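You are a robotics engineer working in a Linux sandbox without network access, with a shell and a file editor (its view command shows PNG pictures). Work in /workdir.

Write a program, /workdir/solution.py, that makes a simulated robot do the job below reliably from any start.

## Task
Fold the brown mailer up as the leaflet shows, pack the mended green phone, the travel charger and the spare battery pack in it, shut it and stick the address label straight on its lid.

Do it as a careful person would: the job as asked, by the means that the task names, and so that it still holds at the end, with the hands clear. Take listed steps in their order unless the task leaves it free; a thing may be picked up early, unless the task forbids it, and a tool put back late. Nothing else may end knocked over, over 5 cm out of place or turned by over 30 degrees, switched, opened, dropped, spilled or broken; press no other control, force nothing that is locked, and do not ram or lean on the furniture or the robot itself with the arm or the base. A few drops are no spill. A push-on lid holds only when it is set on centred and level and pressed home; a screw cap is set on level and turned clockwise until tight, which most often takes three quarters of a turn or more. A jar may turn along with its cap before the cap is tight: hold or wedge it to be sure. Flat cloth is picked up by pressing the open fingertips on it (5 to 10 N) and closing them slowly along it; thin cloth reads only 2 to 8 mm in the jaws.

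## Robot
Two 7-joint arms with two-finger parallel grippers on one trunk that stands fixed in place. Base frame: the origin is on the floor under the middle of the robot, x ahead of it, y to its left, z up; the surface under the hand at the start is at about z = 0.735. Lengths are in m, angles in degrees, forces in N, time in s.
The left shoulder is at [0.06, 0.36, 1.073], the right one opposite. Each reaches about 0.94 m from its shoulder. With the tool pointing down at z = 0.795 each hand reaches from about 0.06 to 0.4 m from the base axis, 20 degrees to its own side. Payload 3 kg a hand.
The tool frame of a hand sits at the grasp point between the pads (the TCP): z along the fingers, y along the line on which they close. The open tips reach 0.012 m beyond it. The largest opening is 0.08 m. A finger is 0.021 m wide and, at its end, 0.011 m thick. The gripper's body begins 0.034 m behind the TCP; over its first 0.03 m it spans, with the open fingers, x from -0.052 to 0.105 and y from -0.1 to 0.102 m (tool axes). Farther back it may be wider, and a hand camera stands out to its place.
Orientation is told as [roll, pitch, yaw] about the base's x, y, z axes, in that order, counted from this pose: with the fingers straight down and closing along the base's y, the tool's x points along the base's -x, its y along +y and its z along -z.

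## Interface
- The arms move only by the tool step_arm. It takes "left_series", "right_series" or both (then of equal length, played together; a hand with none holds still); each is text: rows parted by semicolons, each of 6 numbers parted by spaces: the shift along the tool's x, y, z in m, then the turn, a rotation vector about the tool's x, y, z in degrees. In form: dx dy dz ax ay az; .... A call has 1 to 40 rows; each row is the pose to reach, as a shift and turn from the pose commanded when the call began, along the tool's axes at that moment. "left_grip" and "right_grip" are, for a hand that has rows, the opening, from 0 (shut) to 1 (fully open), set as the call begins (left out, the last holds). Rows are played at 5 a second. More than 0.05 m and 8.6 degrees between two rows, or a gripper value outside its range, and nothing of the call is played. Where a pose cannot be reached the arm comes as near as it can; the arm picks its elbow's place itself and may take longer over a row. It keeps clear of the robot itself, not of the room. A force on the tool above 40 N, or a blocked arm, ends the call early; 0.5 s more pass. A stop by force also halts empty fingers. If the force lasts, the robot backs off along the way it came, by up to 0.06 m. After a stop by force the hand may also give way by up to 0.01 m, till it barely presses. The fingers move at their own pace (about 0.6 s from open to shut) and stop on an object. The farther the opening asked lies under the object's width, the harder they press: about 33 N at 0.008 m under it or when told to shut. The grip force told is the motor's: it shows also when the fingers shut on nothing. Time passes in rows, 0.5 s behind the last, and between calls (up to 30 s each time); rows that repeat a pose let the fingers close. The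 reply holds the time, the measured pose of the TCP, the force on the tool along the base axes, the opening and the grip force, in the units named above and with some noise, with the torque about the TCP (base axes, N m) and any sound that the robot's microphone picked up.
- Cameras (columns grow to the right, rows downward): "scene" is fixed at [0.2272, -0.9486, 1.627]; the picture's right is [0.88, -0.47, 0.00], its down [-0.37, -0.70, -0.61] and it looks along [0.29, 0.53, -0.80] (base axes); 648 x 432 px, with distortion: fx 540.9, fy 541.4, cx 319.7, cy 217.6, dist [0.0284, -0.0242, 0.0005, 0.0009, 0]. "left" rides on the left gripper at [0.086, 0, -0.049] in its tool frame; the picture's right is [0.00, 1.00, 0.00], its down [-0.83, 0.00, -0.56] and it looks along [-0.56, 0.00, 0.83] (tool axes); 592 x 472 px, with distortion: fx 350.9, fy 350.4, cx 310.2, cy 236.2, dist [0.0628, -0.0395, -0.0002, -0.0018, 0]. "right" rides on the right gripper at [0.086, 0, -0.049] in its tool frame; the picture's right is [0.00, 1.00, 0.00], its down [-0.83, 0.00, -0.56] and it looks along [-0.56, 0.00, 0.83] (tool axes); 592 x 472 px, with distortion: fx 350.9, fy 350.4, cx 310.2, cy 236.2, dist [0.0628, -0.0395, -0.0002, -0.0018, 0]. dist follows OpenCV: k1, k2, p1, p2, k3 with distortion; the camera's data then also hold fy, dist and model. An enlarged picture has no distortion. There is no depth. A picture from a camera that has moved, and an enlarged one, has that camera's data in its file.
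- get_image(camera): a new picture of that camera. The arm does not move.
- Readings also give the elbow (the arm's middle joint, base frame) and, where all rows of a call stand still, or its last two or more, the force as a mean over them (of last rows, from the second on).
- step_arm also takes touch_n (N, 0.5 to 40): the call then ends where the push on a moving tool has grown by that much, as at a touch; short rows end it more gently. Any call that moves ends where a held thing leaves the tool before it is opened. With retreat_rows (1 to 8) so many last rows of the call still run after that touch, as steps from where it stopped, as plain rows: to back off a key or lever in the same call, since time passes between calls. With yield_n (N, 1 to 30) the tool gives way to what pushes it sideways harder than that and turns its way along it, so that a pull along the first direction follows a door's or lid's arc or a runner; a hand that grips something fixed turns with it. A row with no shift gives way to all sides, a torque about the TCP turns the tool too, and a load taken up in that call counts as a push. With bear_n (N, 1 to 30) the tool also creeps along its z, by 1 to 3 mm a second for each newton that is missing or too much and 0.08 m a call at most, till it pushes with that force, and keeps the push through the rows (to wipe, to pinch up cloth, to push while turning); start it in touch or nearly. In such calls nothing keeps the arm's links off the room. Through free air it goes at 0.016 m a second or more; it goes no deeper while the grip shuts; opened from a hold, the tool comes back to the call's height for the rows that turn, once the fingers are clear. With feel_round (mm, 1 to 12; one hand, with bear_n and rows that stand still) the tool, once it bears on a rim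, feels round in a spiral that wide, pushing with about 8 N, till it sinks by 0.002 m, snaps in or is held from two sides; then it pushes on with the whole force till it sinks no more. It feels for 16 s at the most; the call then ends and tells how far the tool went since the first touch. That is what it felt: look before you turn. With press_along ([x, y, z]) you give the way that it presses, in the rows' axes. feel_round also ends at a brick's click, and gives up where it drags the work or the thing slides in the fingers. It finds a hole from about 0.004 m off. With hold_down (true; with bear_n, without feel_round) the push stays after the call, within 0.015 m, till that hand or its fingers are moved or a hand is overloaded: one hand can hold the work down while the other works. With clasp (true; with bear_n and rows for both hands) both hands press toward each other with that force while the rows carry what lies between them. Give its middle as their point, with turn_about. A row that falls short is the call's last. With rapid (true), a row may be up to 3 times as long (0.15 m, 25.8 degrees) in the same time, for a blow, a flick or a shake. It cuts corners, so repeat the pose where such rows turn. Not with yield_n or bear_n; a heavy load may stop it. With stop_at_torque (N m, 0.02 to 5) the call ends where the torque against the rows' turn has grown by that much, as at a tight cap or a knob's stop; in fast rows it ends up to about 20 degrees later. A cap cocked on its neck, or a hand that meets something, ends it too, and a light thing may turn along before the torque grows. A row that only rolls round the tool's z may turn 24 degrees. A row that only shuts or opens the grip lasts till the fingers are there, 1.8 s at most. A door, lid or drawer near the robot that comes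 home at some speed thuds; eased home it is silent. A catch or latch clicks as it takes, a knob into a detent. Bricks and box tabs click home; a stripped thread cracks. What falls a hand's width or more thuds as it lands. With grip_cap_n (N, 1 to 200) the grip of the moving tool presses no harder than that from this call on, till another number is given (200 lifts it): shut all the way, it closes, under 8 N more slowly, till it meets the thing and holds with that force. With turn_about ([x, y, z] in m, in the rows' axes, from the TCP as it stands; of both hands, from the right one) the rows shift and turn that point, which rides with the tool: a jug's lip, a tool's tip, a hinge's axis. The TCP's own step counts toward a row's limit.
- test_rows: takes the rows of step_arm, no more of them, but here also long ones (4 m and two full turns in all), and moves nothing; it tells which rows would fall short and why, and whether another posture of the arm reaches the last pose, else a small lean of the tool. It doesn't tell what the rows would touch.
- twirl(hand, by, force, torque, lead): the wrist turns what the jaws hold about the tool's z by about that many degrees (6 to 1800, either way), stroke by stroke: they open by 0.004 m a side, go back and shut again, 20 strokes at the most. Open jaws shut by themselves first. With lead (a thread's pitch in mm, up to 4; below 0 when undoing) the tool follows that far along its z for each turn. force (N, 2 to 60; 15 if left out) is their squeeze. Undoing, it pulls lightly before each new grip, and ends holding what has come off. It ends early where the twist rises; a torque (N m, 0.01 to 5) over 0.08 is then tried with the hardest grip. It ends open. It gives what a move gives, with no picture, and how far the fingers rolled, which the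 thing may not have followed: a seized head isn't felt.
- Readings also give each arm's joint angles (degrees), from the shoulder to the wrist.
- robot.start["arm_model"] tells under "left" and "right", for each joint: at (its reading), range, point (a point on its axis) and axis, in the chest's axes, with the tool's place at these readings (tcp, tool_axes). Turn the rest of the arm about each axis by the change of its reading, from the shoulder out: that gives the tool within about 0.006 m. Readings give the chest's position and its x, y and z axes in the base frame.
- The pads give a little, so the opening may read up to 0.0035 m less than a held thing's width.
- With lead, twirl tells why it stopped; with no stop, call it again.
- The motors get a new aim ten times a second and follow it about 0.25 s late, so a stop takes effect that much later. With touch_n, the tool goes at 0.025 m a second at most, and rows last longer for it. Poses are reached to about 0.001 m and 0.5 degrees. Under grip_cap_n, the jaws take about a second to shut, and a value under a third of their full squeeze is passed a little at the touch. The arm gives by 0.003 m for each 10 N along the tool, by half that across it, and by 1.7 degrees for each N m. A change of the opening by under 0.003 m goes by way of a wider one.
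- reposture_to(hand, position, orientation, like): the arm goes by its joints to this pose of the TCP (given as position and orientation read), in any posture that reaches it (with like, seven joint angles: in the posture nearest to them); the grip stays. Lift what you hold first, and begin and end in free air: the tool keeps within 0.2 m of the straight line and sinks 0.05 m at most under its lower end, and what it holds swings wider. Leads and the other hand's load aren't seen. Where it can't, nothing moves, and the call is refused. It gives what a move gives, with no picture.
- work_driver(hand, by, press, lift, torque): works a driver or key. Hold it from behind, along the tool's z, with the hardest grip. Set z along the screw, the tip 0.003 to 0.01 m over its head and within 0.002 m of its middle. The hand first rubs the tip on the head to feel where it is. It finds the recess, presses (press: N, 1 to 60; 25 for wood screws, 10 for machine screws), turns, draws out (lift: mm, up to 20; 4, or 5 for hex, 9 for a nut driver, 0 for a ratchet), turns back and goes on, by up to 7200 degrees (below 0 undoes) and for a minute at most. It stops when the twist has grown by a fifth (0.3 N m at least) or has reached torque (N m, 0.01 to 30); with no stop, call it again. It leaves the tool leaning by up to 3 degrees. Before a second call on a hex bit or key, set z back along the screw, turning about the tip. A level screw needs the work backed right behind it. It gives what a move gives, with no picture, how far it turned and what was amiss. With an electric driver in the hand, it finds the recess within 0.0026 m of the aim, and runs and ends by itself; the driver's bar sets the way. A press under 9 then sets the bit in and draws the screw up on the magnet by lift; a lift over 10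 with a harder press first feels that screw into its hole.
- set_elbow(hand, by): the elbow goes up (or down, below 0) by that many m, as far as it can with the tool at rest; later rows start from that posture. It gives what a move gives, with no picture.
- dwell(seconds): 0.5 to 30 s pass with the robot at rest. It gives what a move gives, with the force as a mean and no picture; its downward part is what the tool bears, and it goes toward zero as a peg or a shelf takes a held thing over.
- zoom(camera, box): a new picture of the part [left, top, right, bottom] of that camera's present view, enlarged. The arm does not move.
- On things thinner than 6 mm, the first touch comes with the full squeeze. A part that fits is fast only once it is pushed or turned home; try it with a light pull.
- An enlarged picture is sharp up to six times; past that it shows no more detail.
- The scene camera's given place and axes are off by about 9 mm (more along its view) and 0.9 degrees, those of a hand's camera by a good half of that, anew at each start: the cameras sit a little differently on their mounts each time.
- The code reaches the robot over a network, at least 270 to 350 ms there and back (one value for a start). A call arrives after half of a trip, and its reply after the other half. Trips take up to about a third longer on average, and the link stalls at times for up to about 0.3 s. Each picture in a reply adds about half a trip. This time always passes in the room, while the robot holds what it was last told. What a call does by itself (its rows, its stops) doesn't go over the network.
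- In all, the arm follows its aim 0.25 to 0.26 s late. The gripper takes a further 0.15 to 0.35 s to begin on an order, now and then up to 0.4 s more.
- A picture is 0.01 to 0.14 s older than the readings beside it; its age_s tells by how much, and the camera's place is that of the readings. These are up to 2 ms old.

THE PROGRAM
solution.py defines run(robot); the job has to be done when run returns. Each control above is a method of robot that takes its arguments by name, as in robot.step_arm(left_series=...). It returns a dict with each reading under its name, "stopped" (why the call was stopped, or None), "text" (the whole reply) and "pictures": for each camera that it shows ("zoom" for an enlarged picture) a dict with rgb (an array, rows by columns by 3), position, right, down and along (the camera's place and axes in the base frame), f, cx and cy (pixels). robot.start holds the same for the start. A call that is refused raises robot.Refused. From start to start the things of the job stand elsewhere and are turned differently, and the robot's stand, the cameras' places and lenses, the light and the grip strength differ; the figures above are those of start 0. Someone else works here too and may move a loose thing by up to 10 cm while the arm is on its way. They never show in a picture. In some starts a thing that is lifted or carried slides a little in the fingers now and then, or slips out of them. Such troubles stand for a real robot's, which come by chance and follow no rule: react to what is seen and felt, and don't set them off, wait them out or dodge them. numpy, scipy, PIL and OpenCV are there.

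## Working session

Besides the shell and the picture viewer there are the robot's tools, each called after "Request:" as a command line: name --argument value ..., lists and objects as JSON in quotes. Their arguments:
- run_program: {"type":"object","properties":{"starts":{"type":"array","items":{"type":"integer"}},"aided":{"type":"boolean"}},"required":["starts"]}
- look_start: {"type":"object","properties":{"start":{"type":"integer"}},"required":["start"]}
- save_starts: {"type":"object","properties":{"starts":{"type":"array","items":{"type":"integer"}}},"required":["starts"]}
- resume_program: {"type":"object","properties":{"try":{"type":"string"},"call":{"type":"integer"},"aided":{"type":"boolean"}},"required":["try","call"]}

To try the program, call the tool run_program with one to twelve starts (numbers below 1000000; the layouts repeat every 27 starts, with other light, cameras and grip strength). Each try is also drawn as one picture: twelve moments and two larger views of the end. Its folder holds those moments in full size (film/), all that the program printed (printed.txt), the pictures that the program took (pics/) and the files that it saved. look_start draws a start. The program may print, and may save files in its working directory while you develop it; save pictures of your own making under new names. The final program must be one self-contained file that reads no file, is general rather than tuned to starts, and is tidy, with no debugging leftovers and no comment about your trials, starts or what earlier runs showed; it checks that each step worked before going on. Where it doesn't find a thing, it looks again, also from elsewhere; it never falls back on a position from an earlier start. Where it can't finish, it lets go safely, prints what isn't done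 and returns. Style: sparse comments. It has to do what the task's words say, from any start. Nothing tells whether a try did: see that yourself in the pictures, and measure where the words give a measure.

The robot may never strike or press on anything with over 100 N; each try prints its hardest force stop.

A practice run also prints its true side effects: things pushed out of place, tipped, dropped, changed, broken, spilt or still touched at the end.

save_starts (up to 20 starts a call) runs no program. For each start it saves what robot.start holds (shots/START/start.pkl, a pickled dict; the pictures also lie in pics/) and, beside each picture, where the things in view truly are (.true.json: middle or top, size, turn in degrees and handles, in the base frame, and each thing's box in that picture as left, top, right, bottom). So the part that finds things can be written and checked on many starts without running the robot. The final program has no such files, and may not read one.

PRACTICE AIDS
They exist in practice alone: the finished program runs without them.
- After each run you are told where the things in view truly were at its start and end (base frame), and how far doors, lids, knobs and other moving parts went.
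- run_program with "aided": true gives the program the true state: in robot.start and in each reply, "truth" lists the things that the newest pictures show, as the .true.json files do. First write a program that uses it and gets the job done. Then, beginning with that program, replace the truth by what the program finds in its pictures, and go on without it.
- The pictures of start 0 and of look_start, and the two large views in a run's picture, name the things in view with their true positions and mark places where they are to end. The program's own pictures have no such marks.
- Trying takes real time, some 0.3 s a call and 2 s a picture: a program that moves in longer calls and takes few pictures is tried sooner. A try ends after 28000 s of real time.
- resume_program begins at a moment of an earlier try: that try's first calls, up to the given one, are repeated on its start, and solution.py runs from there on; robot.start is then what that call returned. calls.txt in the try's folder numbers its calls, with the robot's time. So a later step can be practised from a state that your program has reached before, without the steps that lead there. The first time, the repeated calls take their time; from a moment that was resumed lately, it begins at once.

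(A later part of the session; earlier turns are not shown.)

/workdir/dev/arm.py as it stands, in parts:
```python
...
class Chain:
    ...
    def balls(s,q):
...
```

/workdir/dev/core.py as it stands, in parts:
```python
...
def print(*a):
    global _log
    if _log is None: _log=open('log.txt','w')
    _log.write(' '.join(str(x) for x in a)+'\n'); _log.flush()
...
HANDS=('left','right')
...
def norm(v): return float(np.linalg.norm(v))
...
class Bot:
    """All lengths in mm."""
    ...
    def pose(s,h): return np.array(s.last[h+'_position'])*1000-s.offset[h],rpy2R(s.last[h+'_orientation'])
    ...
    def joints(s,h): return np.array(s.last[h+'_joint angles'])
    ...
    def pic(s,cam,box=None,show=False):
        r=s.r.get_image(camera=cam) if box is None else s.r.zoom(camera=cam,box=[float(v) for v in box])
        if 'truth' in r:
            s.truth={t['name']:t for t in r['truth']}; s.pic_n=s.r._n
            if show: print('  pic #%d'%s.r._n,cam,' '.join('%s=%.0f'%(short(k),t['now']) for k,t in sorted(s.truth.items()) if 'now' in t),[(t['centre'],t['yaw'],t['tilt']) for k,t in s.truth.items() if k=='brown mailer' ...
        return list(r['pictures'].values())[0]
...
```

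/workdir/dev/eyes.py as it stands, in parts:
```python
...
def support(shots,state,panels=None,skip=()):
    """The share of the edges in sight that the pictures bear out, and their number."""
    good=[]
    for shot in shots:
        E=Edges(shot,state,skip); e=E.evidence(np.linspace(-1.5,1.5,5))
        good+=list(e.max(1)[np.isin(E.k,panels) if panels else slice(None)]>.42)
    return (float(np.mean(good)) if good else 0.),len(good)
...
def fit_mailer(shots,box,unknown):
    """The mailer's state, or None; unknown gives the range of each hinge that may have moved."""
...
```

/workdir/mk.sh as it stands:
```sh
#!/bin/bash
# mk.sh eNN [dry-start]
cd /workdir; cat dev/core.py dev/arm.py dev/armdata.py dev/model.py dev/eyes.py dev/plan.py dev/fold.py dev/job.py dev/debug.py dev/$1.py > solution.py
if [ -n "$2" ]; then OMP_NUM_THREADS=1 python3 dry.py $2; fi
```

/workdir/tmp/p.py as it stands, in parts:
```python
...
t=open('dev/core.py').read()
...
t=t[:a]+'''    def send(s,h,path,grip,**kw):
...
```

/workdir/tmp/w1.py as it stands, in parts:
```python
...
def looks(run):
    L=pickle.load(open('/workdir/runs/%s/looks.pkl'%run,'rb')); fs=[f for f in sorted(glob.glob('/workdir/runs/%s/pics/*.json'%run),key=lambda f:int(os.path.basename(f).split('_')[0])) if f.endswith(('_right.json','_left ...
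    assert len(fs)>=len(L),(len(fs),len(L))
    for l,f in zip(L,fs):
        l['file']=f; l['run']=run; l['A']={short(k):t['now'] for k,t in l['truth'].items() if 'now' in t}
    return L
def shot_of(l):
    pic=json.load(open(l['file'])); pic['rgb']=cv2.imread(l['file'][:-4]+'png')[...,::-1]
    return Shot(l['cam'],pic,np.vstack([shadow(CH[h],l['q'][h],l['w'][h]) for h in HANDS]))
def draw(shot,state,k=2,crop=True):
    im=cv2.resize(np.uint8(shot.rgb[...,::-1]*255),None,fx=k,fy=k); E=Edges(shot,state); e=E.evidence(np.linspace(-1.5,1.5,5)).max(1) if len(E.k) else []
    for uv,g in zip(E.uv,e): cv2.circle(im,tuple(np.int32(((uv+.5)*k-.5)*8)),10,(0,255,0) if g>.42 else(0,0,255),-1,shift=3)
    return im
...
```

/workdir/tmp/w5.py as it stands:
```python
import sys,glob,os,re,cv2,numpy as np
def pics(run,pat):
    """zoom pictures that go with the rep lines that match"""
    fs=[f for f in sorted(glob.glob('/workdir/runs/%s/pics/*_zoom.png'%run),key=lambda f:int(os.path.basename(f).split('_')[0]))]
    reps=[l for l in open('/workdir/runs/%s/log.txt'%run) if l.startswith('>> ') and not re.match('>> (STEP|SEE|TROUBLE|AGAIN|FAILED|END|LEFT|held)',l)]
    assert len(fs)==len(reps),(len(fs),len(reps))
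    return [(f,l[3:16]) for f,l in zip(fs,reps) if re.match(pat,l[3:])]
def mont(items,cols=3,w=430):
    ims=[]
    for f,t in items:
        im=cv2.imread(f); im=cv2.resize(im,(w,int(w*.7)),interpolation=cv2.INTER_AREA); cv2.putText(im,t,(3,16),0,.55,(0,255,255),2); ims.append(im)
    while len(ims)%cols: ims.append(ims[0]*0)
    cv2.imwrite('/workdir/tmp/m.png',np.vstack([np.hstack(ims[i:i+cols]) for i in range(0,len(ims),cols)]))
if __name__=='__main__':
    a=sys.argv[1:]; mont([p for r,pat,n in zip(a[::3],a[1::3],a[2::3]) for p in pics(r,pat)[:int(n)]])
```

```bash
cd /workdir && grep -E "^>> (front|back)|^#(3[5-9]|[3-5][0-9]) " runs/099_start7/log.txt | cut -c1-150 | tail -32; cd tmp; python3 - <<'E'
import glob,os,cv2
from w5 import mont
fs=sorted(glob.glob('/workdir/runs/099_start7/pics/*_zoom.png'),key=lambda f:int(os.path.basename(f).split('_')[0]))
mont([(f,os.path.basename(f)) for f in fs[-10:-1]])
E
```

```text
#33 t=838 r [213.8  40.3 290.8] err [-0.3  0.4  0.8] 0.2 F [-0.7 -0.9  0.9] w 39.8 g 333 
#34 t=840 r [215.4  40.1  88.5] err [1.4 0.2 1.8] 0.2 F [0.3 0.3 0.7] w 75.8 g 269 
#35 t=842 r [143.4  38.9  27.9] err [-0.6 -1.1  1.2] 0.3 F [-1.2 -0.2 -1. ] w 75.8 g 204 
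>> back ear start LBE=90 LFE=90 LIW=86 LOW=90 LWT=93 ([0.58, -0.398, 0.739], -80.0, 0)
#37 t=844 r [138.3  15.1  29.8] err [ 0.5 -0.7  0.3] 0.2 F [-0.1  0.8 -0.1] w 75.7 g 193 
#38 t=850 r [35.4 17.4 42.3] err [ 0.3 -0.7  1.4] 0.1 F [ 0.4 -0.7 -0.6] w 45.6 g 24 
>> back ear bent BW=85 FW=85 LBE=90 LFE=90 LIW=86 LOW=90 LWT=93 RBE=154 ([0.58, -0.398, 0.739], -80.0, 0)
#40 t=854 r [135.6 -93.1 100.8] err [0.6 1.9 0.8] 0.2 F [ 0.1 -0.6 -0.5] w 45.6 g 142 
>> back ear rest FW=85 LBE=90 LFE=90 LIW=86 LOW=90 LWT=93 ([0.58, -0.398, 0.739], -79.0, 1)
#42 t=857 r [137.8 -98.1  68.9] err [-0.6  2.9 -0.9] 0.3 F [-0.  -0.1 -0.5] w 0.0 g 144 
#43 t=862 r [111.8 -18.   22. ] err [-0.6  0.9  0.3] 0.3 F [ 1.5 -0.6 -0.5] w 0.0 g 157 
>> front ear 88 LBE=90 LFE=90 LIW=86 LOW=90 LWT=93 RBE=82 RFE=83 ([0.583, -0.396, 0.74], -77.0, 1)
#45 t=866 r [137.3 -47.4  37.8] err [-0.2  1.8 -0.6] 0.2 F [ 0.3 -0.3 -0.3] w 0.0 g 85 
>> front ear between LBE=90 LFE=90 LIW=86 LOW=90 LWT=93 RBE=82 RFE=42 ([0.583, -0.396, 0.739], -77.0, 0)
#47 t=870 r [ 98.4 -25.   42.7] err [1.  1.1 1.4] 0.2 F [0.9 0.3 0.9] w 0.0 g 53 
>> front ear 100 FW=85 LBE=90 LFE=90 LIW=86 LOW=90 LWT=93 RBE=82 RFE=148 ([0.581, -0.398, 0.739], -79.0, 1)
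#49 t=873 r [ 65.1 -30.6  42.2] err [-0.8  1.2  0.9] 0.1 F [-0.1  0.9  0.9] w 0.0 g 25 the right forearm leant on something, up to 6 N
>> front ear bent FW=85 LBE=90 LFE=90 LIW=86 LOW=90 LWT=93 RBE=82 RFE=170 ([0.58, -0.398, 0.739], -80.0, 0)
#51 t=877 r [117.6 -25.1  95.5] err [ 1.1  1.1 -0.8] 0.2 F [-0.5 -0.3 -0.6] w 0.0 g 81 the right forearm leant on something, up to 5 N
>> front ear rest FW=85 LBE=90 LFE=90 LIW=86 LOW=90 LWT=93 RBE=82 RFE=95 ([0.579, -0.399, 0.739], -80.0, 0)
#54 t=880 r [117.5 -26.3 290. ] err [ 1.  -0.1  0. ] 0.2 F [ 0.3 -0.3 -0.6] w 0.0 g 188 
#55 t=884 r [ 26.7   7.8 302.6] err [ 0.1  0.7 -0.3] 0.2 F [-0.1  1.1 -0.9] w 0.0 g 155 
```

View /workdir/tmp/m.png

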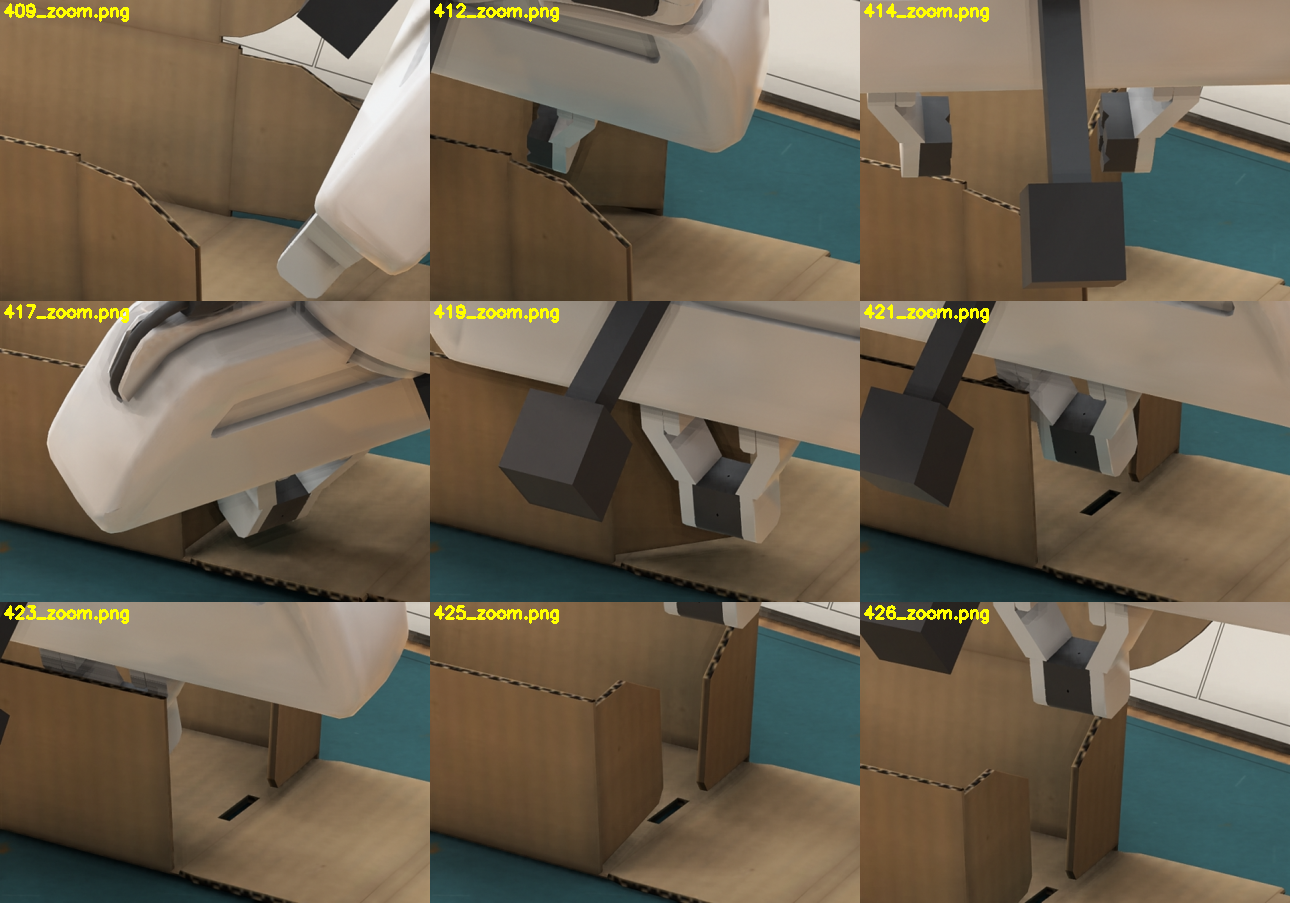

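```bash
cd /workdir && for f in runs/098_start*/log.txt; do awk -v f=$f '/^>> STEP/{s=$3" "$4" "$5" "$6} /leant|thud|crack|scrap/{sub(/err.*w [0-9.]+/,""); print substr(f,10,8),s,$0}' $f | cut -c1-170; done; grep -n "leant" -B3 -A3 runs/099_start7/log.txt | head -5; grep -c . runs/099_start7/calls.txt
```

```text
start0/l folding the right ears #474 t=1040 r [ 67.7 -31.1  41.9]  g 28 the right forearm leant on something, up to 9 N
start0/l folding the right ears #475 t=1042 r [117.  -26.   96.4]  g 80 the right forearm leant on something, up to 10 N
start10/ folding the right ears #410 t=937 r [ 66.6 -31.7  41.3]  g 26 the right forearm leant on something, up to 8 N
start10/ folding the right ears #411 t=940 r [114.4 -26.9  97.4]  g 78 the right forearm leant on something, up to 8 N
start3/l folding the right ears #417 t=973 r [ 66.7 -30.5  42.9]  g 26 the right forearm leant on something, up to 6 N
start3/l folding the right ears #418 t=976 r [116.7 -28.   96.3]  g 80 the right forearm leant on something, up to 8 N
start5/l folding the right ears #695 t=1485 r [ 67.1 -31.3  42.6]  g 26 the right forearm leant on something, up to 7 N
start5/l folding the right ears #696 t=1488 r [117.1 -24.6  95.8]  g 79 the right forearm leant on something, up to 13 N
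start7/l folding the right ears #333 t=803 r [-23.2  32.   47.5]  g 457 the right wrist leant on something, up to 4 N
start7/l locking the right wall #421 t=1005 l [-114.2  -51.9  289. ]  g 76 heard: thud
54->> front ear between LBE=90 LFE=90 LIW=86 LOW=90 LWT=93 RBE=82 RFE=42 ([0.583, -0.396, 0.739], -77.0, 0)
55-#47 t=870 r [ 98.4 -25.   42.7] err [1.  1.1 1.4] 0.2 F [0.9 0.3 0.9] w 0.0 g 53 
56->> front ear 100 FW=85 LBE=90 LFE=90 LIW=86 LOW=90 LWT=93 RBE=82 RFE=148 ([0.581, -0.398, 0.739], -79.0, 1)
57:#49 t=873 r [ 65.1 -30.6  42.2] err [-0.8  1.2  0.9] 0.1 F [-0.1  0.9  0.9] w 0.0 g 25 the right forearm leant on something, up to 6 N
58->> front ear bent FW=85 LBE=90 LFE=90 LIW=86 LOW=90 LWT=93 RBE=82 RFE=170 ([0.58, -0.398, 0.739], -80.0, 0)
378
```

```bash
cd /workdir && cat dev/eyes.py
```

```text
def chart():
    """Which panel lies at each millimetre of the flat blank, and points along every panel's rim."""
    owner=np.full((600,600),-1,np.int16); rim=[]
    for i,(_,_,_,outline) in enumerate(PANELS.values()):
        pts=np.array(outline); cv2.fillPoly(owner,[np.int32((pts+300)*16)],i,shift=4)
        turn=np.sign(cv2.contourArea(np.float32(pts),True))
        for a,b in zip(pts,np.roll(pts,-1,0)):
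            n=int(norm(b-a)/6+.3); d=unit(b-a)
            rim+=[(i,*(a+(b-a)*(k+.5)/n),d[1]*turn,-d[0]*turn) for k in range(n)]
    return owner,np.array(rim)
OWNER,RIM=chart()
class Shot:
    """A picture without distortion, with the balls that stand for the arms in front of it."""
    def __init__(s,camera,pic,balls):
        s.camera=camera; s.C=np.array(pic['position'])*1000; s.R=np.array([pic['right'],pic['down'],pic['along']])
        s.K=np.array([[pic['f'],0,pic['cx']],[0,pic.get('fy') or pic['f'],pic['cy']],[0,0,1]])
        rgb=np.float32(pic['rgb'])/255; s.size=rgb.shape[1::-1]
        if pic.get('dist') is not None:
            rgb=cv2.remap(rgb,*cv2.initUndistortRectifyMap(s.K,np.array(pic['dist'],float),None,s.K,s.size,cv2.CV_32FC1),cv2.INTER_LINEAR,borderMode=cv2.BORDER_REPLICATE)
        s.rgb=cv2.GaussianBlur(rgb,(0,0),.7); s.balls=balls[np.linalg.norm(balls[:,:3]-s.C,axis=1)>balls[:,3]+45]
    def pose(s,state):
        fix=np.array([state.get((s.camera,i),0.) for i in range(6)])
        return s.C+fix[3:]@s.R,Rot.from_rotvec(fix[:3],degrees=True).as_matrix()@s.R
    def project(s,P,state):
        C,R=s.pose(state); q=(P-C)@(s.K@R).T
        return q[...,:2]/np.maximum(q[...,2:],1)
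    def inside(s,uv,margin=6): return ((uv>margin)&(uv<np.array(s.size)-margin)).all(-1)
    def sees(s,P,state):
        C=s.pose(state)[0]; ray=P-C; far=np.linalg.norm(ray,axis=-1,keepdims=True); to=s.balls[:,:3]-C
        t=np.clip(ray/far@to.T,0,far)
        return s.inside(s.project(P,state))&((to**2).sum(1)-2*t*(ray/far@to.T)+t*t>(s.balls[:,3]+4)**2).all(-1)
    def sample(s,uv): return cv2.remap(s.rgb,np.float32(uv),None,cv2.INTER_LINEAR,borderMode=cv2.BORDER_REPLICATE)
    def top_view(s,G,state):
        """The colours at a grid of points, and which of these are in sight."""
        seen=cv2.resize(np.uint8(s.sees(G[::3,::3],state)),G.shape[1::-1],interpolation=cv2.INTER_NEAREST)
        return s.sample(s.project(G,state)),seen>0
def grid(centre,half,step):
    a,b=[np.arange(-v,v+step/2,step) for v in half]
    return np.stack(np.broadcast_arrays(centre[0]+a[:,None],centre[1]+b,float(centre[2])),-1)
def warmth(rgb):
    """1 on card and wood, -1 on the mat, about 0 on what is grey."""
    r,g,b=np.moveaxis(rgb,-1,0)
    return np.clip((r-(g+b)/2)/(r+g+b+.05)/.11,-1,1)
def placed(state):
    M=Rz(state['yaw']); c=vec(state['x'],state['y'],CARD+state.get('z',0))
    F=panel_frames(state).values()
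    return M@np.array([R for R,t in F]),np.array([t for R,t in F])@M.T+c
def first_hit(C,P,Rs,ts):
    """The panel that each ray from C through P meets first, and where (1 is at P)."""
    o=np.einsum('kji,kj->ki',Rs,C-ts)[:,None]; d=(P-C)@Rs
    t=-(o[...,2]-1.5*np.sign(o[...,2]))/np.where(np.abs(d[...,2])<1e-6,1e-6,d[...,2])
    ij=np.clip(o[...,:2]+t[...,None]*d[...,:2]+300.5,0,599).astype(int)
    t=np.where((OWNER[ij[...,1],ij[...,0]]==np.arange(len(Rs))[:,None])&(t>0),t,9)
    return np.where(t.min(0)<9,t.argmin(0),-1),t.min(0)
class Edges:
    """The mailer's edges as a picture should show them."""
    def __init__(s,shot,state,skip=()):
        Rs,ts=placed(state); C=shot.pose(state)[0]; k=RIM[:,0].astype(int); R=Rs[k]; s.shot=shot
        out=(R[:,:,:2]@RIM[:,3:,None])[...,0]; face=R[:,:,2]; along=np.cross(face,out)
        P=(R[:,:,:2]@RIM[:,1:3,None])[...,0]+ts[k]; ray=(P-C)/np.linalg.norm(P-C,axis=1,keepdims=True)
        n=np.cross(along,ray); length=np.linalg.norm(n,axis=1); n*=(np.sign((n*out).sum(1))/(length+1e-9))[:,None]
        side=1.5*np.sign((n*face).sum(1)); P=P+face*side[:,None]; far=np.linalg.norm(P-C,axis=1)
        front=first_hit(C,P-n,Rs,ts); behind,t=first_hit(C,P+n*3.5,Rs,ts); depth=(t-1)*far
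        keep=(length>.3)&((front[0]==k)|((front[1]-1)*far>-5))&(depth>7)&shot.sees(P,state)&~np.isin(k,skip)
        s.k=k[keep]; s.local=np.c_[RIM[:,1:3],side][keep]; s.P=P[keep]; s.n=n[keep]; s.free=behind[keep]<0
        s.uv=shot.project(s.P,state); s.step=shot.project(s.P+s.n,state)-s.uv
    def shifts(s,state,frames):
        """How many millimetres each edge point lies farther out in another state."""
        P=(frames[0][s.k]@s.local[...,None])[...,0]+frames[1][s.k]
        return ((s.shot.project(P,state)-s.uv)*s.step).sum(1)/(s.step**2).sum(1)
    def evidence(s,t):
        """How much like the card's edge the picture looks at the offsets t."""
        if not len(s.k): return np.zeros((0,len(t)))
        pixel=1/np.linalg.norm(s.step,axis=1); w=np.maximum(pixel,.6)[:,None]
        a,b=[s.shot.sample(s.uv[:,None]+s.step[:,None]*(t+d)[...,None]) for d in(-w,w)]
        e=np.linalg.norm(a-b,axis=2)/(np.linalg.norm(a+b,axis=2)/2+.15)
        return e/(e+.12)+.25*np.where(s.free[:,None],warmth(a)-warmth(b),0)*np.minimum(1,e*4)
def refine(shots,state,loose,reach=(8,4,2,1),skip=()):
    """Fits the values named in loose (each with its spread) to the edges in the pictures."""
    start=dict(state); state=dict(state); keys=list(loose); spread=np.array([loose[k] for k in keys],float)
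    for sigma in reach:
        t=np.linspace(-2.5,2.5,41)*sigma; J=[]; found=[]; weight=[]
        tries=[{**state,k:state.get(k,0)+.05} for k in keys]; tries=[(v,placed(v)) for v in tries]
        for shot in shots:
            E=Edges(shot,state,skip); e=E.evidence(t); best=(e*np.exp(-t**2/sigma**2/8)).argmax(1)
            w=np.maximum(e-e[np.arange(len(e)),best,None]*.7,0)*(np.abs(t-t[best,None])<max(1.5,sigma/3))+1e-9
            found.append(w@t/w.sum(1)); weight.append(np.maximum(e[np.arange(len(e)),best]-.2,0)**2)
            J.append(np.array([E.shifts(*v)/.05 for v in tries]).T)
        J,found,weight=np.vstack(J),np.hstack(found),np.hstack(weight)
        off=np.array([state.get(k,0)-start.get(k,0) for k in keys]); d=off*0
        for scale in(3,2,1,.6,.5):
            w=weight/(1+((found-J@d)/scale/sigma)**2)**2/sigma
            d=np.linalg.solve(J.T@(J*w[:,None])+np.diag(spread**-2),J.T@(w*found)-off/spread**2)
        state.update({k:state.get(k,0)+v for k,v in zip(keys,d)})
    return state
def support(shots,state,panels=None,skip=()):
    """The share of the edges in sight that the pictures bear out, and their number."""
    good=[]
    for shot in shots:
        E=Edges(shot,state,skip); e=E.evidence(np.linspace(-1.5,1.5,5))
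        good+=list(e.max(1)[np.isin(E.k,panels) if panels else slice(None)]>.42)
    return (float(np.mean(good)) if good else 0.),len(good)
def search(shots,state,reach,turn,step,skip=()):
    """Tries the mailer's outline all over a square and a range of turns."""
    shifts=np.float32(grid((0,0,0),(reach,reach),step).reshape(-1,1,3)); best=[]
    warm=[cv2.GaussianBlur(warmth(shot.rgb),(0,0),2*shot.K[0,0]/norm(shot.C-vec(state['x'],state['y'],CARD))) for shot in shots]
    for yaw in state['yaw']+np.arange(-turn,turn+1,4):
        guess={**state,'yaw':yaw}; score=np.zeros(len(shifts))
        for shot,image in zip(shots,warm):
            E=Edges(shot,guess,skip); P,n=E.P[E.free][::2],E.n[E.free][::2]
            if not len(P): continue
            a,b=[np.float32(shot.project(shifts+P+n*d,state)) for d in(-step*.8,step*.8)]
            score+=((cv2.remap(image,a,None,cv2.INTER_LINEAR)-cv2.remap(image,b,None,cv2.INTER_LINEAR))*shot.inside(a)*shot.inside(b)).sum(1)
        dx,dy,_=shifts[score.argmax(),0]; best.append((score.max(),{**guess,'x':state['x']+dx,'y':state['y']+dy}))
    return max(best,key=lambda v:v[0])[1]
def family(*names):
    """The numbers of these panels and of all that hang on them."""
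    names=set(names)
    for name,(parent,*_) in PANELS.items():
        if parent in names: names.add(name)
    return [i for i,name in enumerate(PANELS) if name in names]
def merit(shots,state,window=2):
    return sum((Edges(shot,state).evidence(np.linspace(-window,window,5)).max(1)-.48).sum() for shot in shots)
def scan(shots,state,name,lo,hi):
    """The angle of one hinge that suits the pictures best."""
    lever={'BW':215,'L':150,'LOW':126,'ROW':126}.get(name,60); now=state.get(name,0)
    return max(span(lo,hi,220/lever),key=lambda a:merit(shots,{**state,name:a},2.5)-min(abs(a-now),30)*.06)
def fit_mailer(shots,box,unknown):
    """The mailer's state, or None; unknown gives the range of each hinge that may have moved."""
    walls={k:(62,97) for k in('FW','BW') if box.get(k,0)>50}; skip=family(*unknown); fits=[]; give={k:4 for k in PANELS}
    if box.get('LIW',0)>80 and 'LIW' not in unknown:
        walls={}; box=box|dict(FW=84.5,BW=88 if box['L']>45 else 84.5); give.update(FW=.15,BW=.15)
    free=walls|unknown
    for reach,turn in((0,0),(1,0),(48,20),(152,60)):
        state=search(shots,box,reach,turn,8,skip) if turn else dict(box)
        if reach: state=refine(shots,state,POSE|{k:4 for k in walls},(10,6,4,2),skip)
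        for k in PANELS:
            if k in free: state[k]=scan(shots,state,k,*free[k])
        state=refine(shots,state,POSE|{k:give[k] for k in PANELS if k in state},(5,3,2,1,1)); share,count=support(shots,state)
        print('   support %.2f'%share,count)
        if share>.7 and count>35: fits.append((merit(shots,state),state))
        if share>.86 and count>35: break
    return max(fits,key=lambda f:f[0])[1] if fits else None
POSE=dict(x=20,y=20,yaw=8)
SIZES=dict(battery=(44,62,17),charger=(36,44,21),phone=(48,112,16),label=(62,80,0))
def coloured(kind,rgb,state):
    """Where a picture has the colour of that thing; the card's colour serves as white balance."""
    r,g,b=np.moveaxis(rgb*np.float32(vec(.76,.63,.47)/state['card']),-1,0); total=r+g+b+.03; warm=(r-b)/total; green=(g-(r+b)/2)/total
    if kind=='mat': return (warm<-.1)&((g-b)/total>-.06)&((g-b)/total<.05)
    if kind=='phone': return (g>r*1.06)&((g-b)/total>.055)
    if kind=='battery': return (warm<-.05)&((b-g)/total>.055)
    if kind=='label': return (b>.6)&(warm<.09)
    return (warm>-.085)&(warm<.07)&(np.abs(green)<.035)&(total<1.75)
def disc(d): return cv2.getStructuringElement(cv2.MORPH_ELLIPSE,(d,d))
def outlines(mask,close,thin):
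    mask=cv2.morphologyEx(np.uint8(mask),cv2.MORPH_CLOSE,disc(close))
    cv2.drawContours(mask,cv2.findContours(mask,cv2.RETR_EXTERNAL,cv2.CHAIN_APPROX_SIMPLE)[0],-1,1,-1)
    return cv2.findContours(cv2.morphologyEx(mask,cv2.MORPH_OPEN,disc(thin)),cv2.RETR_EXTERNAL,cv2.CHAIN_APPROX_NONE)[0]
def thing_mask(shot,state,kind,G):
    rgb,seen=shot.top_view(G,state); others=np.uint8(~seen)
    if kind=='charger':
        for other in('phone','battery'):
            for c in outlines(coloured(other,rgb,state),7,9): cv2.fillConvexPoly(others,cv2.convexHull(c),1)
    return coloured(kind,rgb,state)&(others==0)
def spot(shot,state,kind,centre,half):
    """Where that thing lies, with its top at the centre's height: a list of (misfit, x, y, heading of its short side)."""
    G=grid(centre,half,1); mask=thing_mask(shot,state,kind,G); found=[]
    *size,high=SIZES[kind]; C=shot.pose(state)[0]
    for c in outlines(mask,9 if kind=='battery' else 5,15):
        if not .6<cv2.contourArea(c)/np.prod(size)<2: continue
        pts=c[:,0,::-1]+G[0,0,:2]; turns=np.arange(0,90,.5)
        first=turns[np.argmin([np.ptp(np.percentile(pts@Rz(a)[:2,:2],[4,96],axis=0),axis=0).prod() for a in turns])]; fits=[]
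        for yaw in(first,first-90):
            M=Rz(yaw)[:2,:2]; lo,hi=np.percentile(pts@M,[4,96],axis=0)+[[-.5],[.5]]; eye=C[:2]@M
            flank=(np.clip(eye,lo,hi)-eye)*high/(C[2]-centre[2]); extra=hi-lo-size
            seen_flank=np.clip(extra,0,np.abs(flank))
            fits.append((np.abs(extra-seen_flank).sum()+np.prod(hi-lo)/cv2.contourArea(c)*30-30,*M@((lo+hi)/2+np.sign(flank)*seen_flank/2),yaw))
        found.append(min(fits))
    return sorted(f for f in found if f[0]<14)
def find_mat(shots,state):
    G=grid((570,-350,MAT),(500,440),4); score=np.zeros(G.shape[:2],np.float32); count=score+.01
    for shot in shots:
        rgb,seen=shot.top_view(G,state); score+=seen*coloured('mat',rgb,state); count+=seen
    share=score/count; local=(G-vec(state['x'],state['y'],0))@Rz(state['yaw']); ij=np.clip(local[...,:2]+300.5,0,599).astype(int)
    vote=np.float32((share*2-1)*(count>.5)*(OWNER[ij[...,1],ij[...,0]]<0))
    fit=cv2.boxFilter(vote,-1,(121,111),normalize=False,borderType=cv2.BORDER_CONSTANT)
    return G[np.unravel_index(fit.argmax(),fit.shape)][:2]
```

```bash
cd /workdir && for f in runs/098_start*/log.txt; do awk -v f=$f '/^>> STEP/{s=$3" "$4" "$5" "$6} /^   q /{q=$0} s=="folding the right ears" && /r \[ *6[4-8]\.[0-9]* +-3[0-2]/{sub(/err.*w [0-9.]+/,""); sub(/^ *q \[[^]]*\]/,"",q); print substr(f,10,8),substr($0,1,70),q}' $f | cut -c1-170; done; cat tmp/off.py | head -30
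```

```text
start0/l #474 t=1040 r [ 67.7 -31.1  41.9]  g 28 the right forearm leant on som  [ -58.9   52.1   52.5   64.9   -9.    98.8 -126.3]
start1/l #394 t=923 r [ 65.6 -31.7  42.2]  g 32   [ -46.1   45.2   28.3   62.9    7.2   99.8 -135.7]
start10/ #410 t=937 r [ 66.6 -31.7  41.3]  g 26 the right forearm leant on some  [ -74.5   45.2   61.    84.3   -9.3   93.5 -127.9]
start11/ #391 t=904 r [ 64.  -30.5  41.1]  g 25   [ -47.2   44.3   29.9   65.     6.7   98.5 -134.6]
start16/ #382 t=910 r [ 65.1 -31.7  41.3]  g 31   [ -46.5   45.6   29.    62.5    6.6  100.1 -135.5]
start19/ #379 t=887 r [ 66.  -31.4  41.2]  g 31   [ -46.3   46.1   29.2   61.5    6.2  100.6 -135.2]
start2/l #443 t=1005 r [ 66.2 -31.8  41. ]  g 29   [ -46.1   44.8   28.8   63.8    7.    99.3 -135.3]
start3/l #417 t=973 r [ 66.7 -30.5  42.9]  g 26 the right forearm leant on some  [ -57.4   52.4   50.5   62.8   -8.1   99.9 -127.6]
start5/l #695 t=1485 r [ 67.1 -31.3  42.6]  g 26 the right forearm leant on som  [ -61.6   50.5   53.7   68.9   -9.    97.9 -127.1]
start8/l #391 t=934 r [ 66.5 -31.5  41.3]  g 26   [ -56.4   52.6   49.8   61.8   -8.   100.7 -127.9]
"""offline helper: G = solution namespace, job(start) = Job on a still robot"""
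import sys,pickle,json,os,numpy as np
os.chdir('/workdir/tmp')
G={};exec(open('/workdir/solution.py').read(),G);G['print']=lambda *a:None
globals().update({k:v for k,v in G.items() if k not in('print',) and not k.startswith('__')})
def job(S=0):
    class R:
        class Refused(Exception): pass
        start=pickle.load(open('/workdir/shots/%d/start.pkl'%S,'rb'));_n=0
    return Job(R())
def trace(b,h,path,q):
    ch=b.chain[h]; out=[]
    for a,c in zip([path[0]]+path,path):
        worst=(99,0);err=0
        for w in interp(a,c,60,15):
            q,e=ch.ik(*w,q,n=10); room=np.minimum(q-ch.lim[:,0],ch.lim[:,1]-q); worst=min(worst,(room.min(),room.argmin()+1)); err=max(err,e)
        out.append('%.0f@%d%s'%(*worst,' E%.0f'%err if err>1 else ''))
    return out,q.round()
```

```bash
cd /workdir && grep -E " 87[0-9]\." runs/099_start7/calls.txt; cat > dev/e31.py <<'E'
def run(robot):
    b=Bot(robot)
    for h in HANDS: print(h,b.joints(h),b.pose(h)[0],b.last[h+'_elbow'])
    A,B=[b.chain[h].balls(b.joints(h)) for h in HANDS]
    D=np.linalg.norm(A[:,None,:3]-B[None,:,:3],axis=2)-A[:,None,3]-B[None,:,3]
    for k in np.argsort(D.ravel())[:8]:
        i,j=divmod(k,len(B)); print(i,j,'%.0f'%D[i,j],A[i],B[j])
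    print(B[26:])
    b.pic('scene'); b.pic('scene',[150,40,480,260]); b.pic('left')
E
./mk.sh e31
```

```text
368 870.1 s zoom
369 873.2 s step_arm
370 873.6 s zoom
371 876.7 s step_arm
372 877.0 s zoom
373 877.6 s zoom
```

Request:
resume_program --try "099_start7" --call 369 --aided true

```text
start 7: the program ran to its end; ended at 877 s after 3 calls; force stops 0; side effects: pk box right front ear is still touched; pk box left side is still touched; pk box left roll is still touched; picture: runs/100_start7/film.png
truly, at the start (base frame, m): brown mailer middle [0.547, -0.282, 0.738], turned 132.0 degrees; mended green phone middle [0.558, -0.632, 0.743], turned 1.0 degrees; brown mailer inside top [0.544, -0.285, 0.74], turned 132.0 degrees; travel charger middle [0.399, -0.657, 0.745], turned 134.0 degrees; spare battery pack middle [0.644, -0.739, 0.743], turned 92.0 degrees; address label middle [0.466, 0.021, 0.81], turned -95.0 degrees; brown mailer right front ear middle [0.533, -0.145, 0.738], turned to -0.0 degrees (shut 90.0, open 0.0); label feeder middle [0.509, 0.017, 0.772], turned -95.0 degrees; brown mailer front wall middle [0.608, -0.228, 0.738], turned to 0.0 degrees (shut 90.0, open 0.0); brown mailer left lid wing middle [0.495, -0.468, 0.738], turned to 0.0 degrees (shut 90.0, open 0.0); brown mailer right outer wall middle [0.465, -0.189, 0.738], turned to -0.0 degrees (shut 90.0, open 0.0); brown mailer tuck flap middle [0.368, -0.441, 0.738], turned to -0.0 degrees (shut 90.0, open 0.0); brown mailer right wall top middle [0.442, -0.164, 0.738], turned to -0.0 degrees (shut 90.0, open 0.0); brown mailer lid middle [0.425, -0.39, 0.738], turned to -0.0 degrees (shut 90.0, open 0.0); brown mailer right inner wall middle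 [0.421, -0.139, 0.738], turned to -0.0 degrees (shut 90.0, open 0.0); brown mailer left back ear middle [0.561, -0.42, 0.738], turned to 0.0 degrees (shut 90.0, open 0.0)
truly, at the end (base frame, m): brown mailer middle [0.58, -0.399, 0.739], turned -80.0 degrees; mended green phone middle [0.395, -0.759, 0.743], turned 1.0 degrees; travel charger middle [0.508, -0.805, 0.745], turned 135.0 degrees; spare battery pack middle [0.644, -0.739, 0.743], turned 92.0 degrees; address label middle [0.466, 0.021, 0.81], turned -95.0 degrees; brown mailer right front ear middle [0.542, -0.474, 0.768], turned to 168.5 degrees (shut 90.0, open 0.0); brown mailer left wall top middle [0.565, -0.311, 0.799], turned to 92.1 degrees (shut 90.0, open 0.0); brown mailer left front ear middle [0.533, -0.316, 0.77], turned to 91.2 degrees (shut 90.0, open 0.0); brown mailer left outer wall middle [0.564, -0.307, 0.769], turned to 90.5 degrees (shut 90.0, open 0.0); brown mailer left inner wall middle [0.565, -0.314, 0.769], turned to 87.2 degrees (shut 90.0, open 0.0); brown mailer front wall middle [0.526, -0.408, 0.769], turned to 84.4 degrees (shut 90.0, open 0.0); brown mailer right back ear middle [0.627, -0.484, 0.77], turned to 85.2 degrees (shut 90.0, open 0.0); brown mailer right outer wall middle [0.601, -0.521, 0.739], turned to -0.0 degrees (shut 90.0, open 0.0); brown mailer back wall middle [0.633, -0.39, 0.769], turned to 84.6 degrees (shut 90.0, open 0.0); brown mailer right wall top middle [0.606, -0.555, 0.739], turned to -0.6 degrees (shut 90.0, open 0.0); brown mailer left lid wing middle [0.623, -0.286, 0.849], turned to 0.6 degrees (shut 90.0, open 0.0)
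truly, parts that move: brown mailer right front ear turns from 90 (shut) to 0 (open) degrees: -0 at the start, -8.7 to 168.5 on the way, 168.5 at the end; brown mailer front wall turns from 90 (shut) to 0 (open) degrees: 0 at the start, 0 to 85.8 on the way, 84.4 at the end; brown mailer left lid wing turns from 90 (shut) to 0 (open) degrees: 0 at the start, 0 to 0.6 on the way, 0.6 at the end; brown mailer right outer wall turns from 90 (shut) to 0 (open) degrees: -0 at the start, -0 to 0.2 on the way, -0 at the end; brown mailer tuck flap turns from 90 (shut) to 0 (open) degrees: -0 at the start, -0 to 25.7 on the way, 25.6 at the end; brown mailer right wall top turns from 90 (shut) to 0 (open) degrees: -0 at the start, -1.2 to -0 on the way, -0.6 at the end; brown mailer lid turns from 90 (shut) to 0 (open) degrees: -0 at the start, -0.5 to 1.1 on the way, -0.3 at the end; brown mailer right inner wall turns from 90 (shut) to 0 (open) degrees: -0 at the start, -0 to 1.4 on the way, 0.7 at the end
```

```bash
cd /workdir && cat runs/100_start7/log.txt | cut -c1-150; ls runs/100_start7/pics | tail -8; python3 - <<'E'
import cv2,glob,os,numpy as np
fs=sorted(glob.glob('/workdir/runs/100_start7/pics/*.png'),key=lambda f:int(os.path.basename(f).split('_')[0]))[-3:]
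ims=[cv2.resize(cv2.imread(f),(648,432)) for f in fs[:2]]
cv2.imwrite('/workdir/tmp/m.png',np.hstack(ims))
E
```

```text
left [ 25.6  68.6  38.   74.5 -67.6  19.2  30.6] [ 521.5 -312.8  813.7] [0.3265, 0.1781, 1.1261]
right [-34.3  29.1  21.  142.6   9.3  -7.  -37.2] [ 558.7 -466.2  780.4] [0.2594, -0.4609, 1.3105]
21 32 25 [ 434.1 -281.9  911.8   28. ] [ 449.3 -372.3  968.2   55. ]
9 32 30 [ 431.2 -310.9  877.5   26. ] [ 449.3 -372.3  968.2   55. ]
10 32 34 [ 448.4 -301.6  877.4   26. ] [ 449.3 -372.3  968.2   55. ]
26 17 34 [ 522.6 -315.7  878.8   22. ] [ 519.8 -394.   854.1   26. ]
11 32 35 [ 465.6 -292.3  877.3   32. ] [ 449.3 -372.3  968.2   55. ]
18 32 37 [ 490.  -255.   907.4   46. ] [ 449.3 -372.3  968.2   55. ]
19 32 39 [ 483.2 -242.3  927.8   46. ] [ 449.3 -372.3  968.2   55. ]
27 17 45 [ 518.8 -308.6  890.2   22. ] [ 519.8 -394.   854.1   26. ]
[[ 579.7 -462.3  842.3   22. ]
 [ 575.2 -463.2  855.5   22. ]
 [ 418.1 -438.9  953.2   55. ]
 [ 493.1 -479.   975.8   50. ]
 [ 481.9 -481.2 1008.9   50. ]
 [ 455.6 -458.9  964.5   50. ]
 [ 449.3 -372.3  968.2   55. ]
 [ 437.3 -374.4 1037.5   42. ]
 [ 416.6 -395.1 1102.6   42. ]
 [ 411.8 -452.2  950.2   52. ]
 [ 375.5 -462.6 1147.2   60. ]
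 [ 362.7 -469.7 1205.4   60. ]
 [ 350.  -476.8 1263.6   60. ]
 [ 242.8 -516.7 1301.2   62. ]
 [ 258.8 -459.8 1311.6   62. ]
 [ 274.9 -403.  1322.1   62. ]]
425_scene.json
425_scene.png
426_zoom.json
426_zoom.png
427_left.json
427_left.png
```

View /workdir/tmp/m.png

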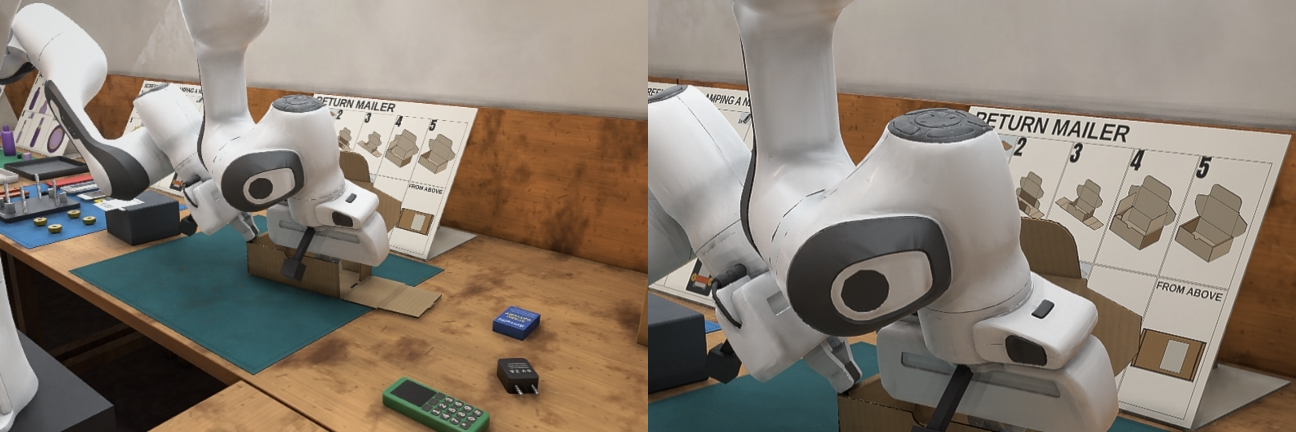

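```bash
cd /workdir && for f in runs/098_start*/log.txt; do echo "$(echo $f | cut -c10-17) $(awk '/^>> SEE.*held/{print prev; print "         " $0; getline; exit} /^>> SEE/{prev=$0}' $f | sed -E 's/>> SEE //; s/ FW=[0-9/]*//' | cut -c1-110)"; done; cat tmp/w6.py
```

```text
start0/l inspect #633 [ 508.8 -339.7] -85.0 err [0.4 1.1] -0.0 BW=84/83 L=-42/-37
         held True #649 [ 515.7 -342. ] -89.2 err [-0.   1.6] 0.3 BW=85/85 L=10/13
start1/l inspect #552 [ 508.1 -338.9] -85.0 err [-0.2  0.7] 0.0 BW=84/84 L=-39/-38
         held True #568 [ 495.8 -340.2] -86.7 err [-1.2  2.3] 0.6 BW=84/85 L=12/3
start10/ inspect #567 [ 506.6 -340.5] -84.3 err [0.3 1. ] 0.7 BW=85/84 L=-37/-36
         held True #582 [ 514.7 -345.6] -86.9 err [-0.8  0.6] 0.6 BW=85/90 L=16/8
start11/ 
start16/ inspect #572 [ 509.1 -338.5] -84.9 err [0.3 0.2] 0.1 BW=84/84 L=-40/-37
         held True #588 [ 512.1 -342.1] -87.7 err [-0.3  1.6] -1.6 BW=85/87 L=11/10
start19/ inspect #564 [ 510.1 -340.6] -85.1 err [0.3 1. ] -0.1 BW=84/84 L=-41/-36
         WRONG held True #580 [ 517.6 -339.2] -87.4 err [-7.   3.2] 5.1 BW=85/87 L=16/11
start2/l inspect #606 [ 510.5 -339.7] -85.1 err [-0.1 -0.1] -0.1 BW=85/84 L=-40/-38
         WRONG held True #622 [ 515.7 -342.5] -87.7 err [-4.8  0.7] 1.3 BW=85/87 L=11/10
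start3/l inspect #576 [ 508.  -341.5] -85.3 err [0.5 0.7] -0.3 BW=85/84 L=-37/-36
         held True #592 [ 509.9 -341.9] -86.9 err [-1.7  1.7] 0.3 BW=85/88 L=13/10
start4/l 
start5/l inspect #863 [ 512.3 -339.5] -85.0 err [0.2 0.6] -0.0 BW=85/85 L=-39/-37
         WRONG held True #879 [ 518.  -339.6] -85.7 err [-7.3  2.3] 4.0 BW=85/88 L=13/9
start7/l 
start8/l inspect #552 [ 509.9 -340.4] -84.8 err [0.4 0.7] 0.2 BW=85/84 L=-40/-36
         held True #568 [ 518.5 -339.9] -88.9 err [-0.6  0.4] 0.7 BW=85/87 L=12/10
from w1 import *
ims=[]
for s in(1,9,5,7):
    run='093_start%d'%s; log=open('/workdir/runs/%s/log.txt'%run).read(); part=log[:log.index('STEP shutting')]
    import re; n=int(re.findall(r'^#(\d+)',part,re.M)[-1]); L=looks(run); l=[l for l in L if l['n']>=n][0]; sh=shot_of(l); b=l['box']
    G_=vec(b['x'],b['y'],CARD)+grid((0,0,36),(105,65),.4)@Rz(b['yaw']).T
    im=np.uint8(np.clip(sh.top_view(G_,b)[0]*330,0,255)).transpose(1,0,2)[::-1,:,::-1].copy(); ims.append(im)
    if s==1: print({k:(t.get('size'),t.get('handles')) for k,t in l['truth'].items() if 'mailer' not in k})
mont(ims,2,520)
```

```bash
cd /workdir && cat tmp/w1.py; ls runs/098_start19 runs/098_start11; cat dev/core.py | grep -c . 
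```

```text
import pickle,sys,json,glob,numpy as np,time,cv2,os
G={};exec(open('/workdir/solution.py').read(),G);globals().update({k:v for k,v in G.items() if k not in('print','__builtins__')})
G['print']=lambda *a:None
_st=pickle.load(open('/workdir/data/s0.pkl','rb'))[0]
CH={h:Chain(_st['arm_model'][h],np.array(_st['chest position'])) for h in HANDS}
def looks(run):
    L=pickle.load(open('/workdir/runs/%s/looks.pkl'%run,'rb')); fs=[f for f in sorted(glob.glob('/workdir/runs/%s/pics/*.json'%run),key=lambda f:int(os.path.basename(f).split('_')[0])) if f.endswith(('_right.json','_left.json')) and '/000_' not in f]
    assert len(fs)>=len(L),(len(fs),len(L))
    for l,f in zip(L,fs):
        l['file']=f; l['run']=run; l['A']={short(k):t['now'] for k,t in l['truth'].items() if 'now' in t}
    return L
def shot_of(l):
    pic=json.load(open(l['file'])); pic['rgb']=cv2.imread(l['file'][:-4]+'png')[...,::-1]
    return Shot(l['cam'],pic,np.vstack([shadow(CH[h],l['q'][h],l['w'][h]) for h in HANDS]))
def draw(shot,state,k=2,crop=True):
    im=cv2.resize(np.uint8(shot.rgb[...,::-1]*255),None,fx=k,fy=k); E=Edges(shot,state); e=E.evidence(np.linspace(-1.5,1.5,5)).max(1) if len(E.k) else []
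    for uv,g in zip(E.uv,e): cv2.circle(im,tuple(np.int32(((uv+.5)*k-.5)*8)),10,(0,255,0) if g>.42 else(0,0,255),-1,shift=3)
    return im
def mont(ims,cols=2,w=700):
    ims=[cv2.resize(i,(w,int(w*i.shape[0]/i.shape[1])),interpolation=cv2.INTER_AREA) for i in ims]
    while len(ims)%cols: ims.append(ims[0]*0)
    cv2.imwrite('/workdir/tmp/m.png',np.vstack([np.hstack(ims[i:i+cols]) for i in range(0,len(ims),cols)]))
if __name__=='__main__':
    ims=[]
    for run,n in(('092_start4',298),('092_start6',734),('092_start6',677),('092_start6',566)):
        l=[l for l in looks(run) if l['n']==n][0]; print(l['A'],l['unknown'])
        ims.append(draw(shot_of(l),{**l['box'],**l['A']}))
    mont(ims)
runs/098_start11:
calls.txt
film
film.png
log.txt
looks.pkl
pics
printed.txt
solution.py

runs/098_start19:
calls.txt
film
film.png
log.txt
looks.pkl
pics
printed.txt
solution.py
173
```

```bash
cd /workdir/tmp && cat > w7.py <<'E'
from w1 import *
ims=[]
for run,n in(('098_start19',580),('098_start2',622),('098_start5',879),('098_start11',None),('098_start0',649),('098_start8',568)):
    L=looks(run); l=[l for l in L if l['n']==n][0] if n else L[-1]; sh=shot_of(l)
    f=fit_mailer([sh],l['box'],{}); print(run,l['n'],{k:round(v) for k,v in l['A'].items() if k in('BW','L','FW','RLW','TF')},[(t['centre'],t['yaw'],t['tilt']) for k,t in l['truth'].items() if k=='brown mailer'],support([sh],f))
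    ims.append(draw(sh,f))
mont(ims,3,520)
E
python3 w7.py
```

```text
098_start19 580 {'RLW': -7, 'L': 11, 'TF': 19, 'BW': 87, 'FW': 87} [([0.525, -0.341, 0.739], -92.0, 1)] (0.9, 200)
098_start2 622 {'RLW': -4, 'L': 10, 'TF': 19, 'BW': 87, 'FW': 85} [([0.52, -0.346, 0.739], -89.0, 0)] (0.8805970149253731, 201)
098_start5 879 {'RLW': -5, 'L': 9, 'TF': 20, 'BW': 88, 'FW': 87} [([0.524, -0.342, 0.74], -90.0, 1)] (0.8774509803921569, 204)
098_start11 560 {'TF': 20, 'L': -38, 'RLW': -7, 'FW': 84, 'BW': 83} [([0.51, -0.342, 0.738], -85.0, 0)] (0.9534883720930233, 258)
098_start0 649 {'RLW': -4, 'L': 13, 'TF': 19, 'BW': 85, 'FW': 84} [([0.515, -0.345, 0.738], -89.0, 0)] (0.9786096256684492, 187)
098_start8 568 {'RLW': -5, 'L': 10, 'TF': 20, 'BW': 87, 'FW': 88} [([0.52, -0.338, 0.739], -90.0, 0)] (0.8932038834951457, 206)
```

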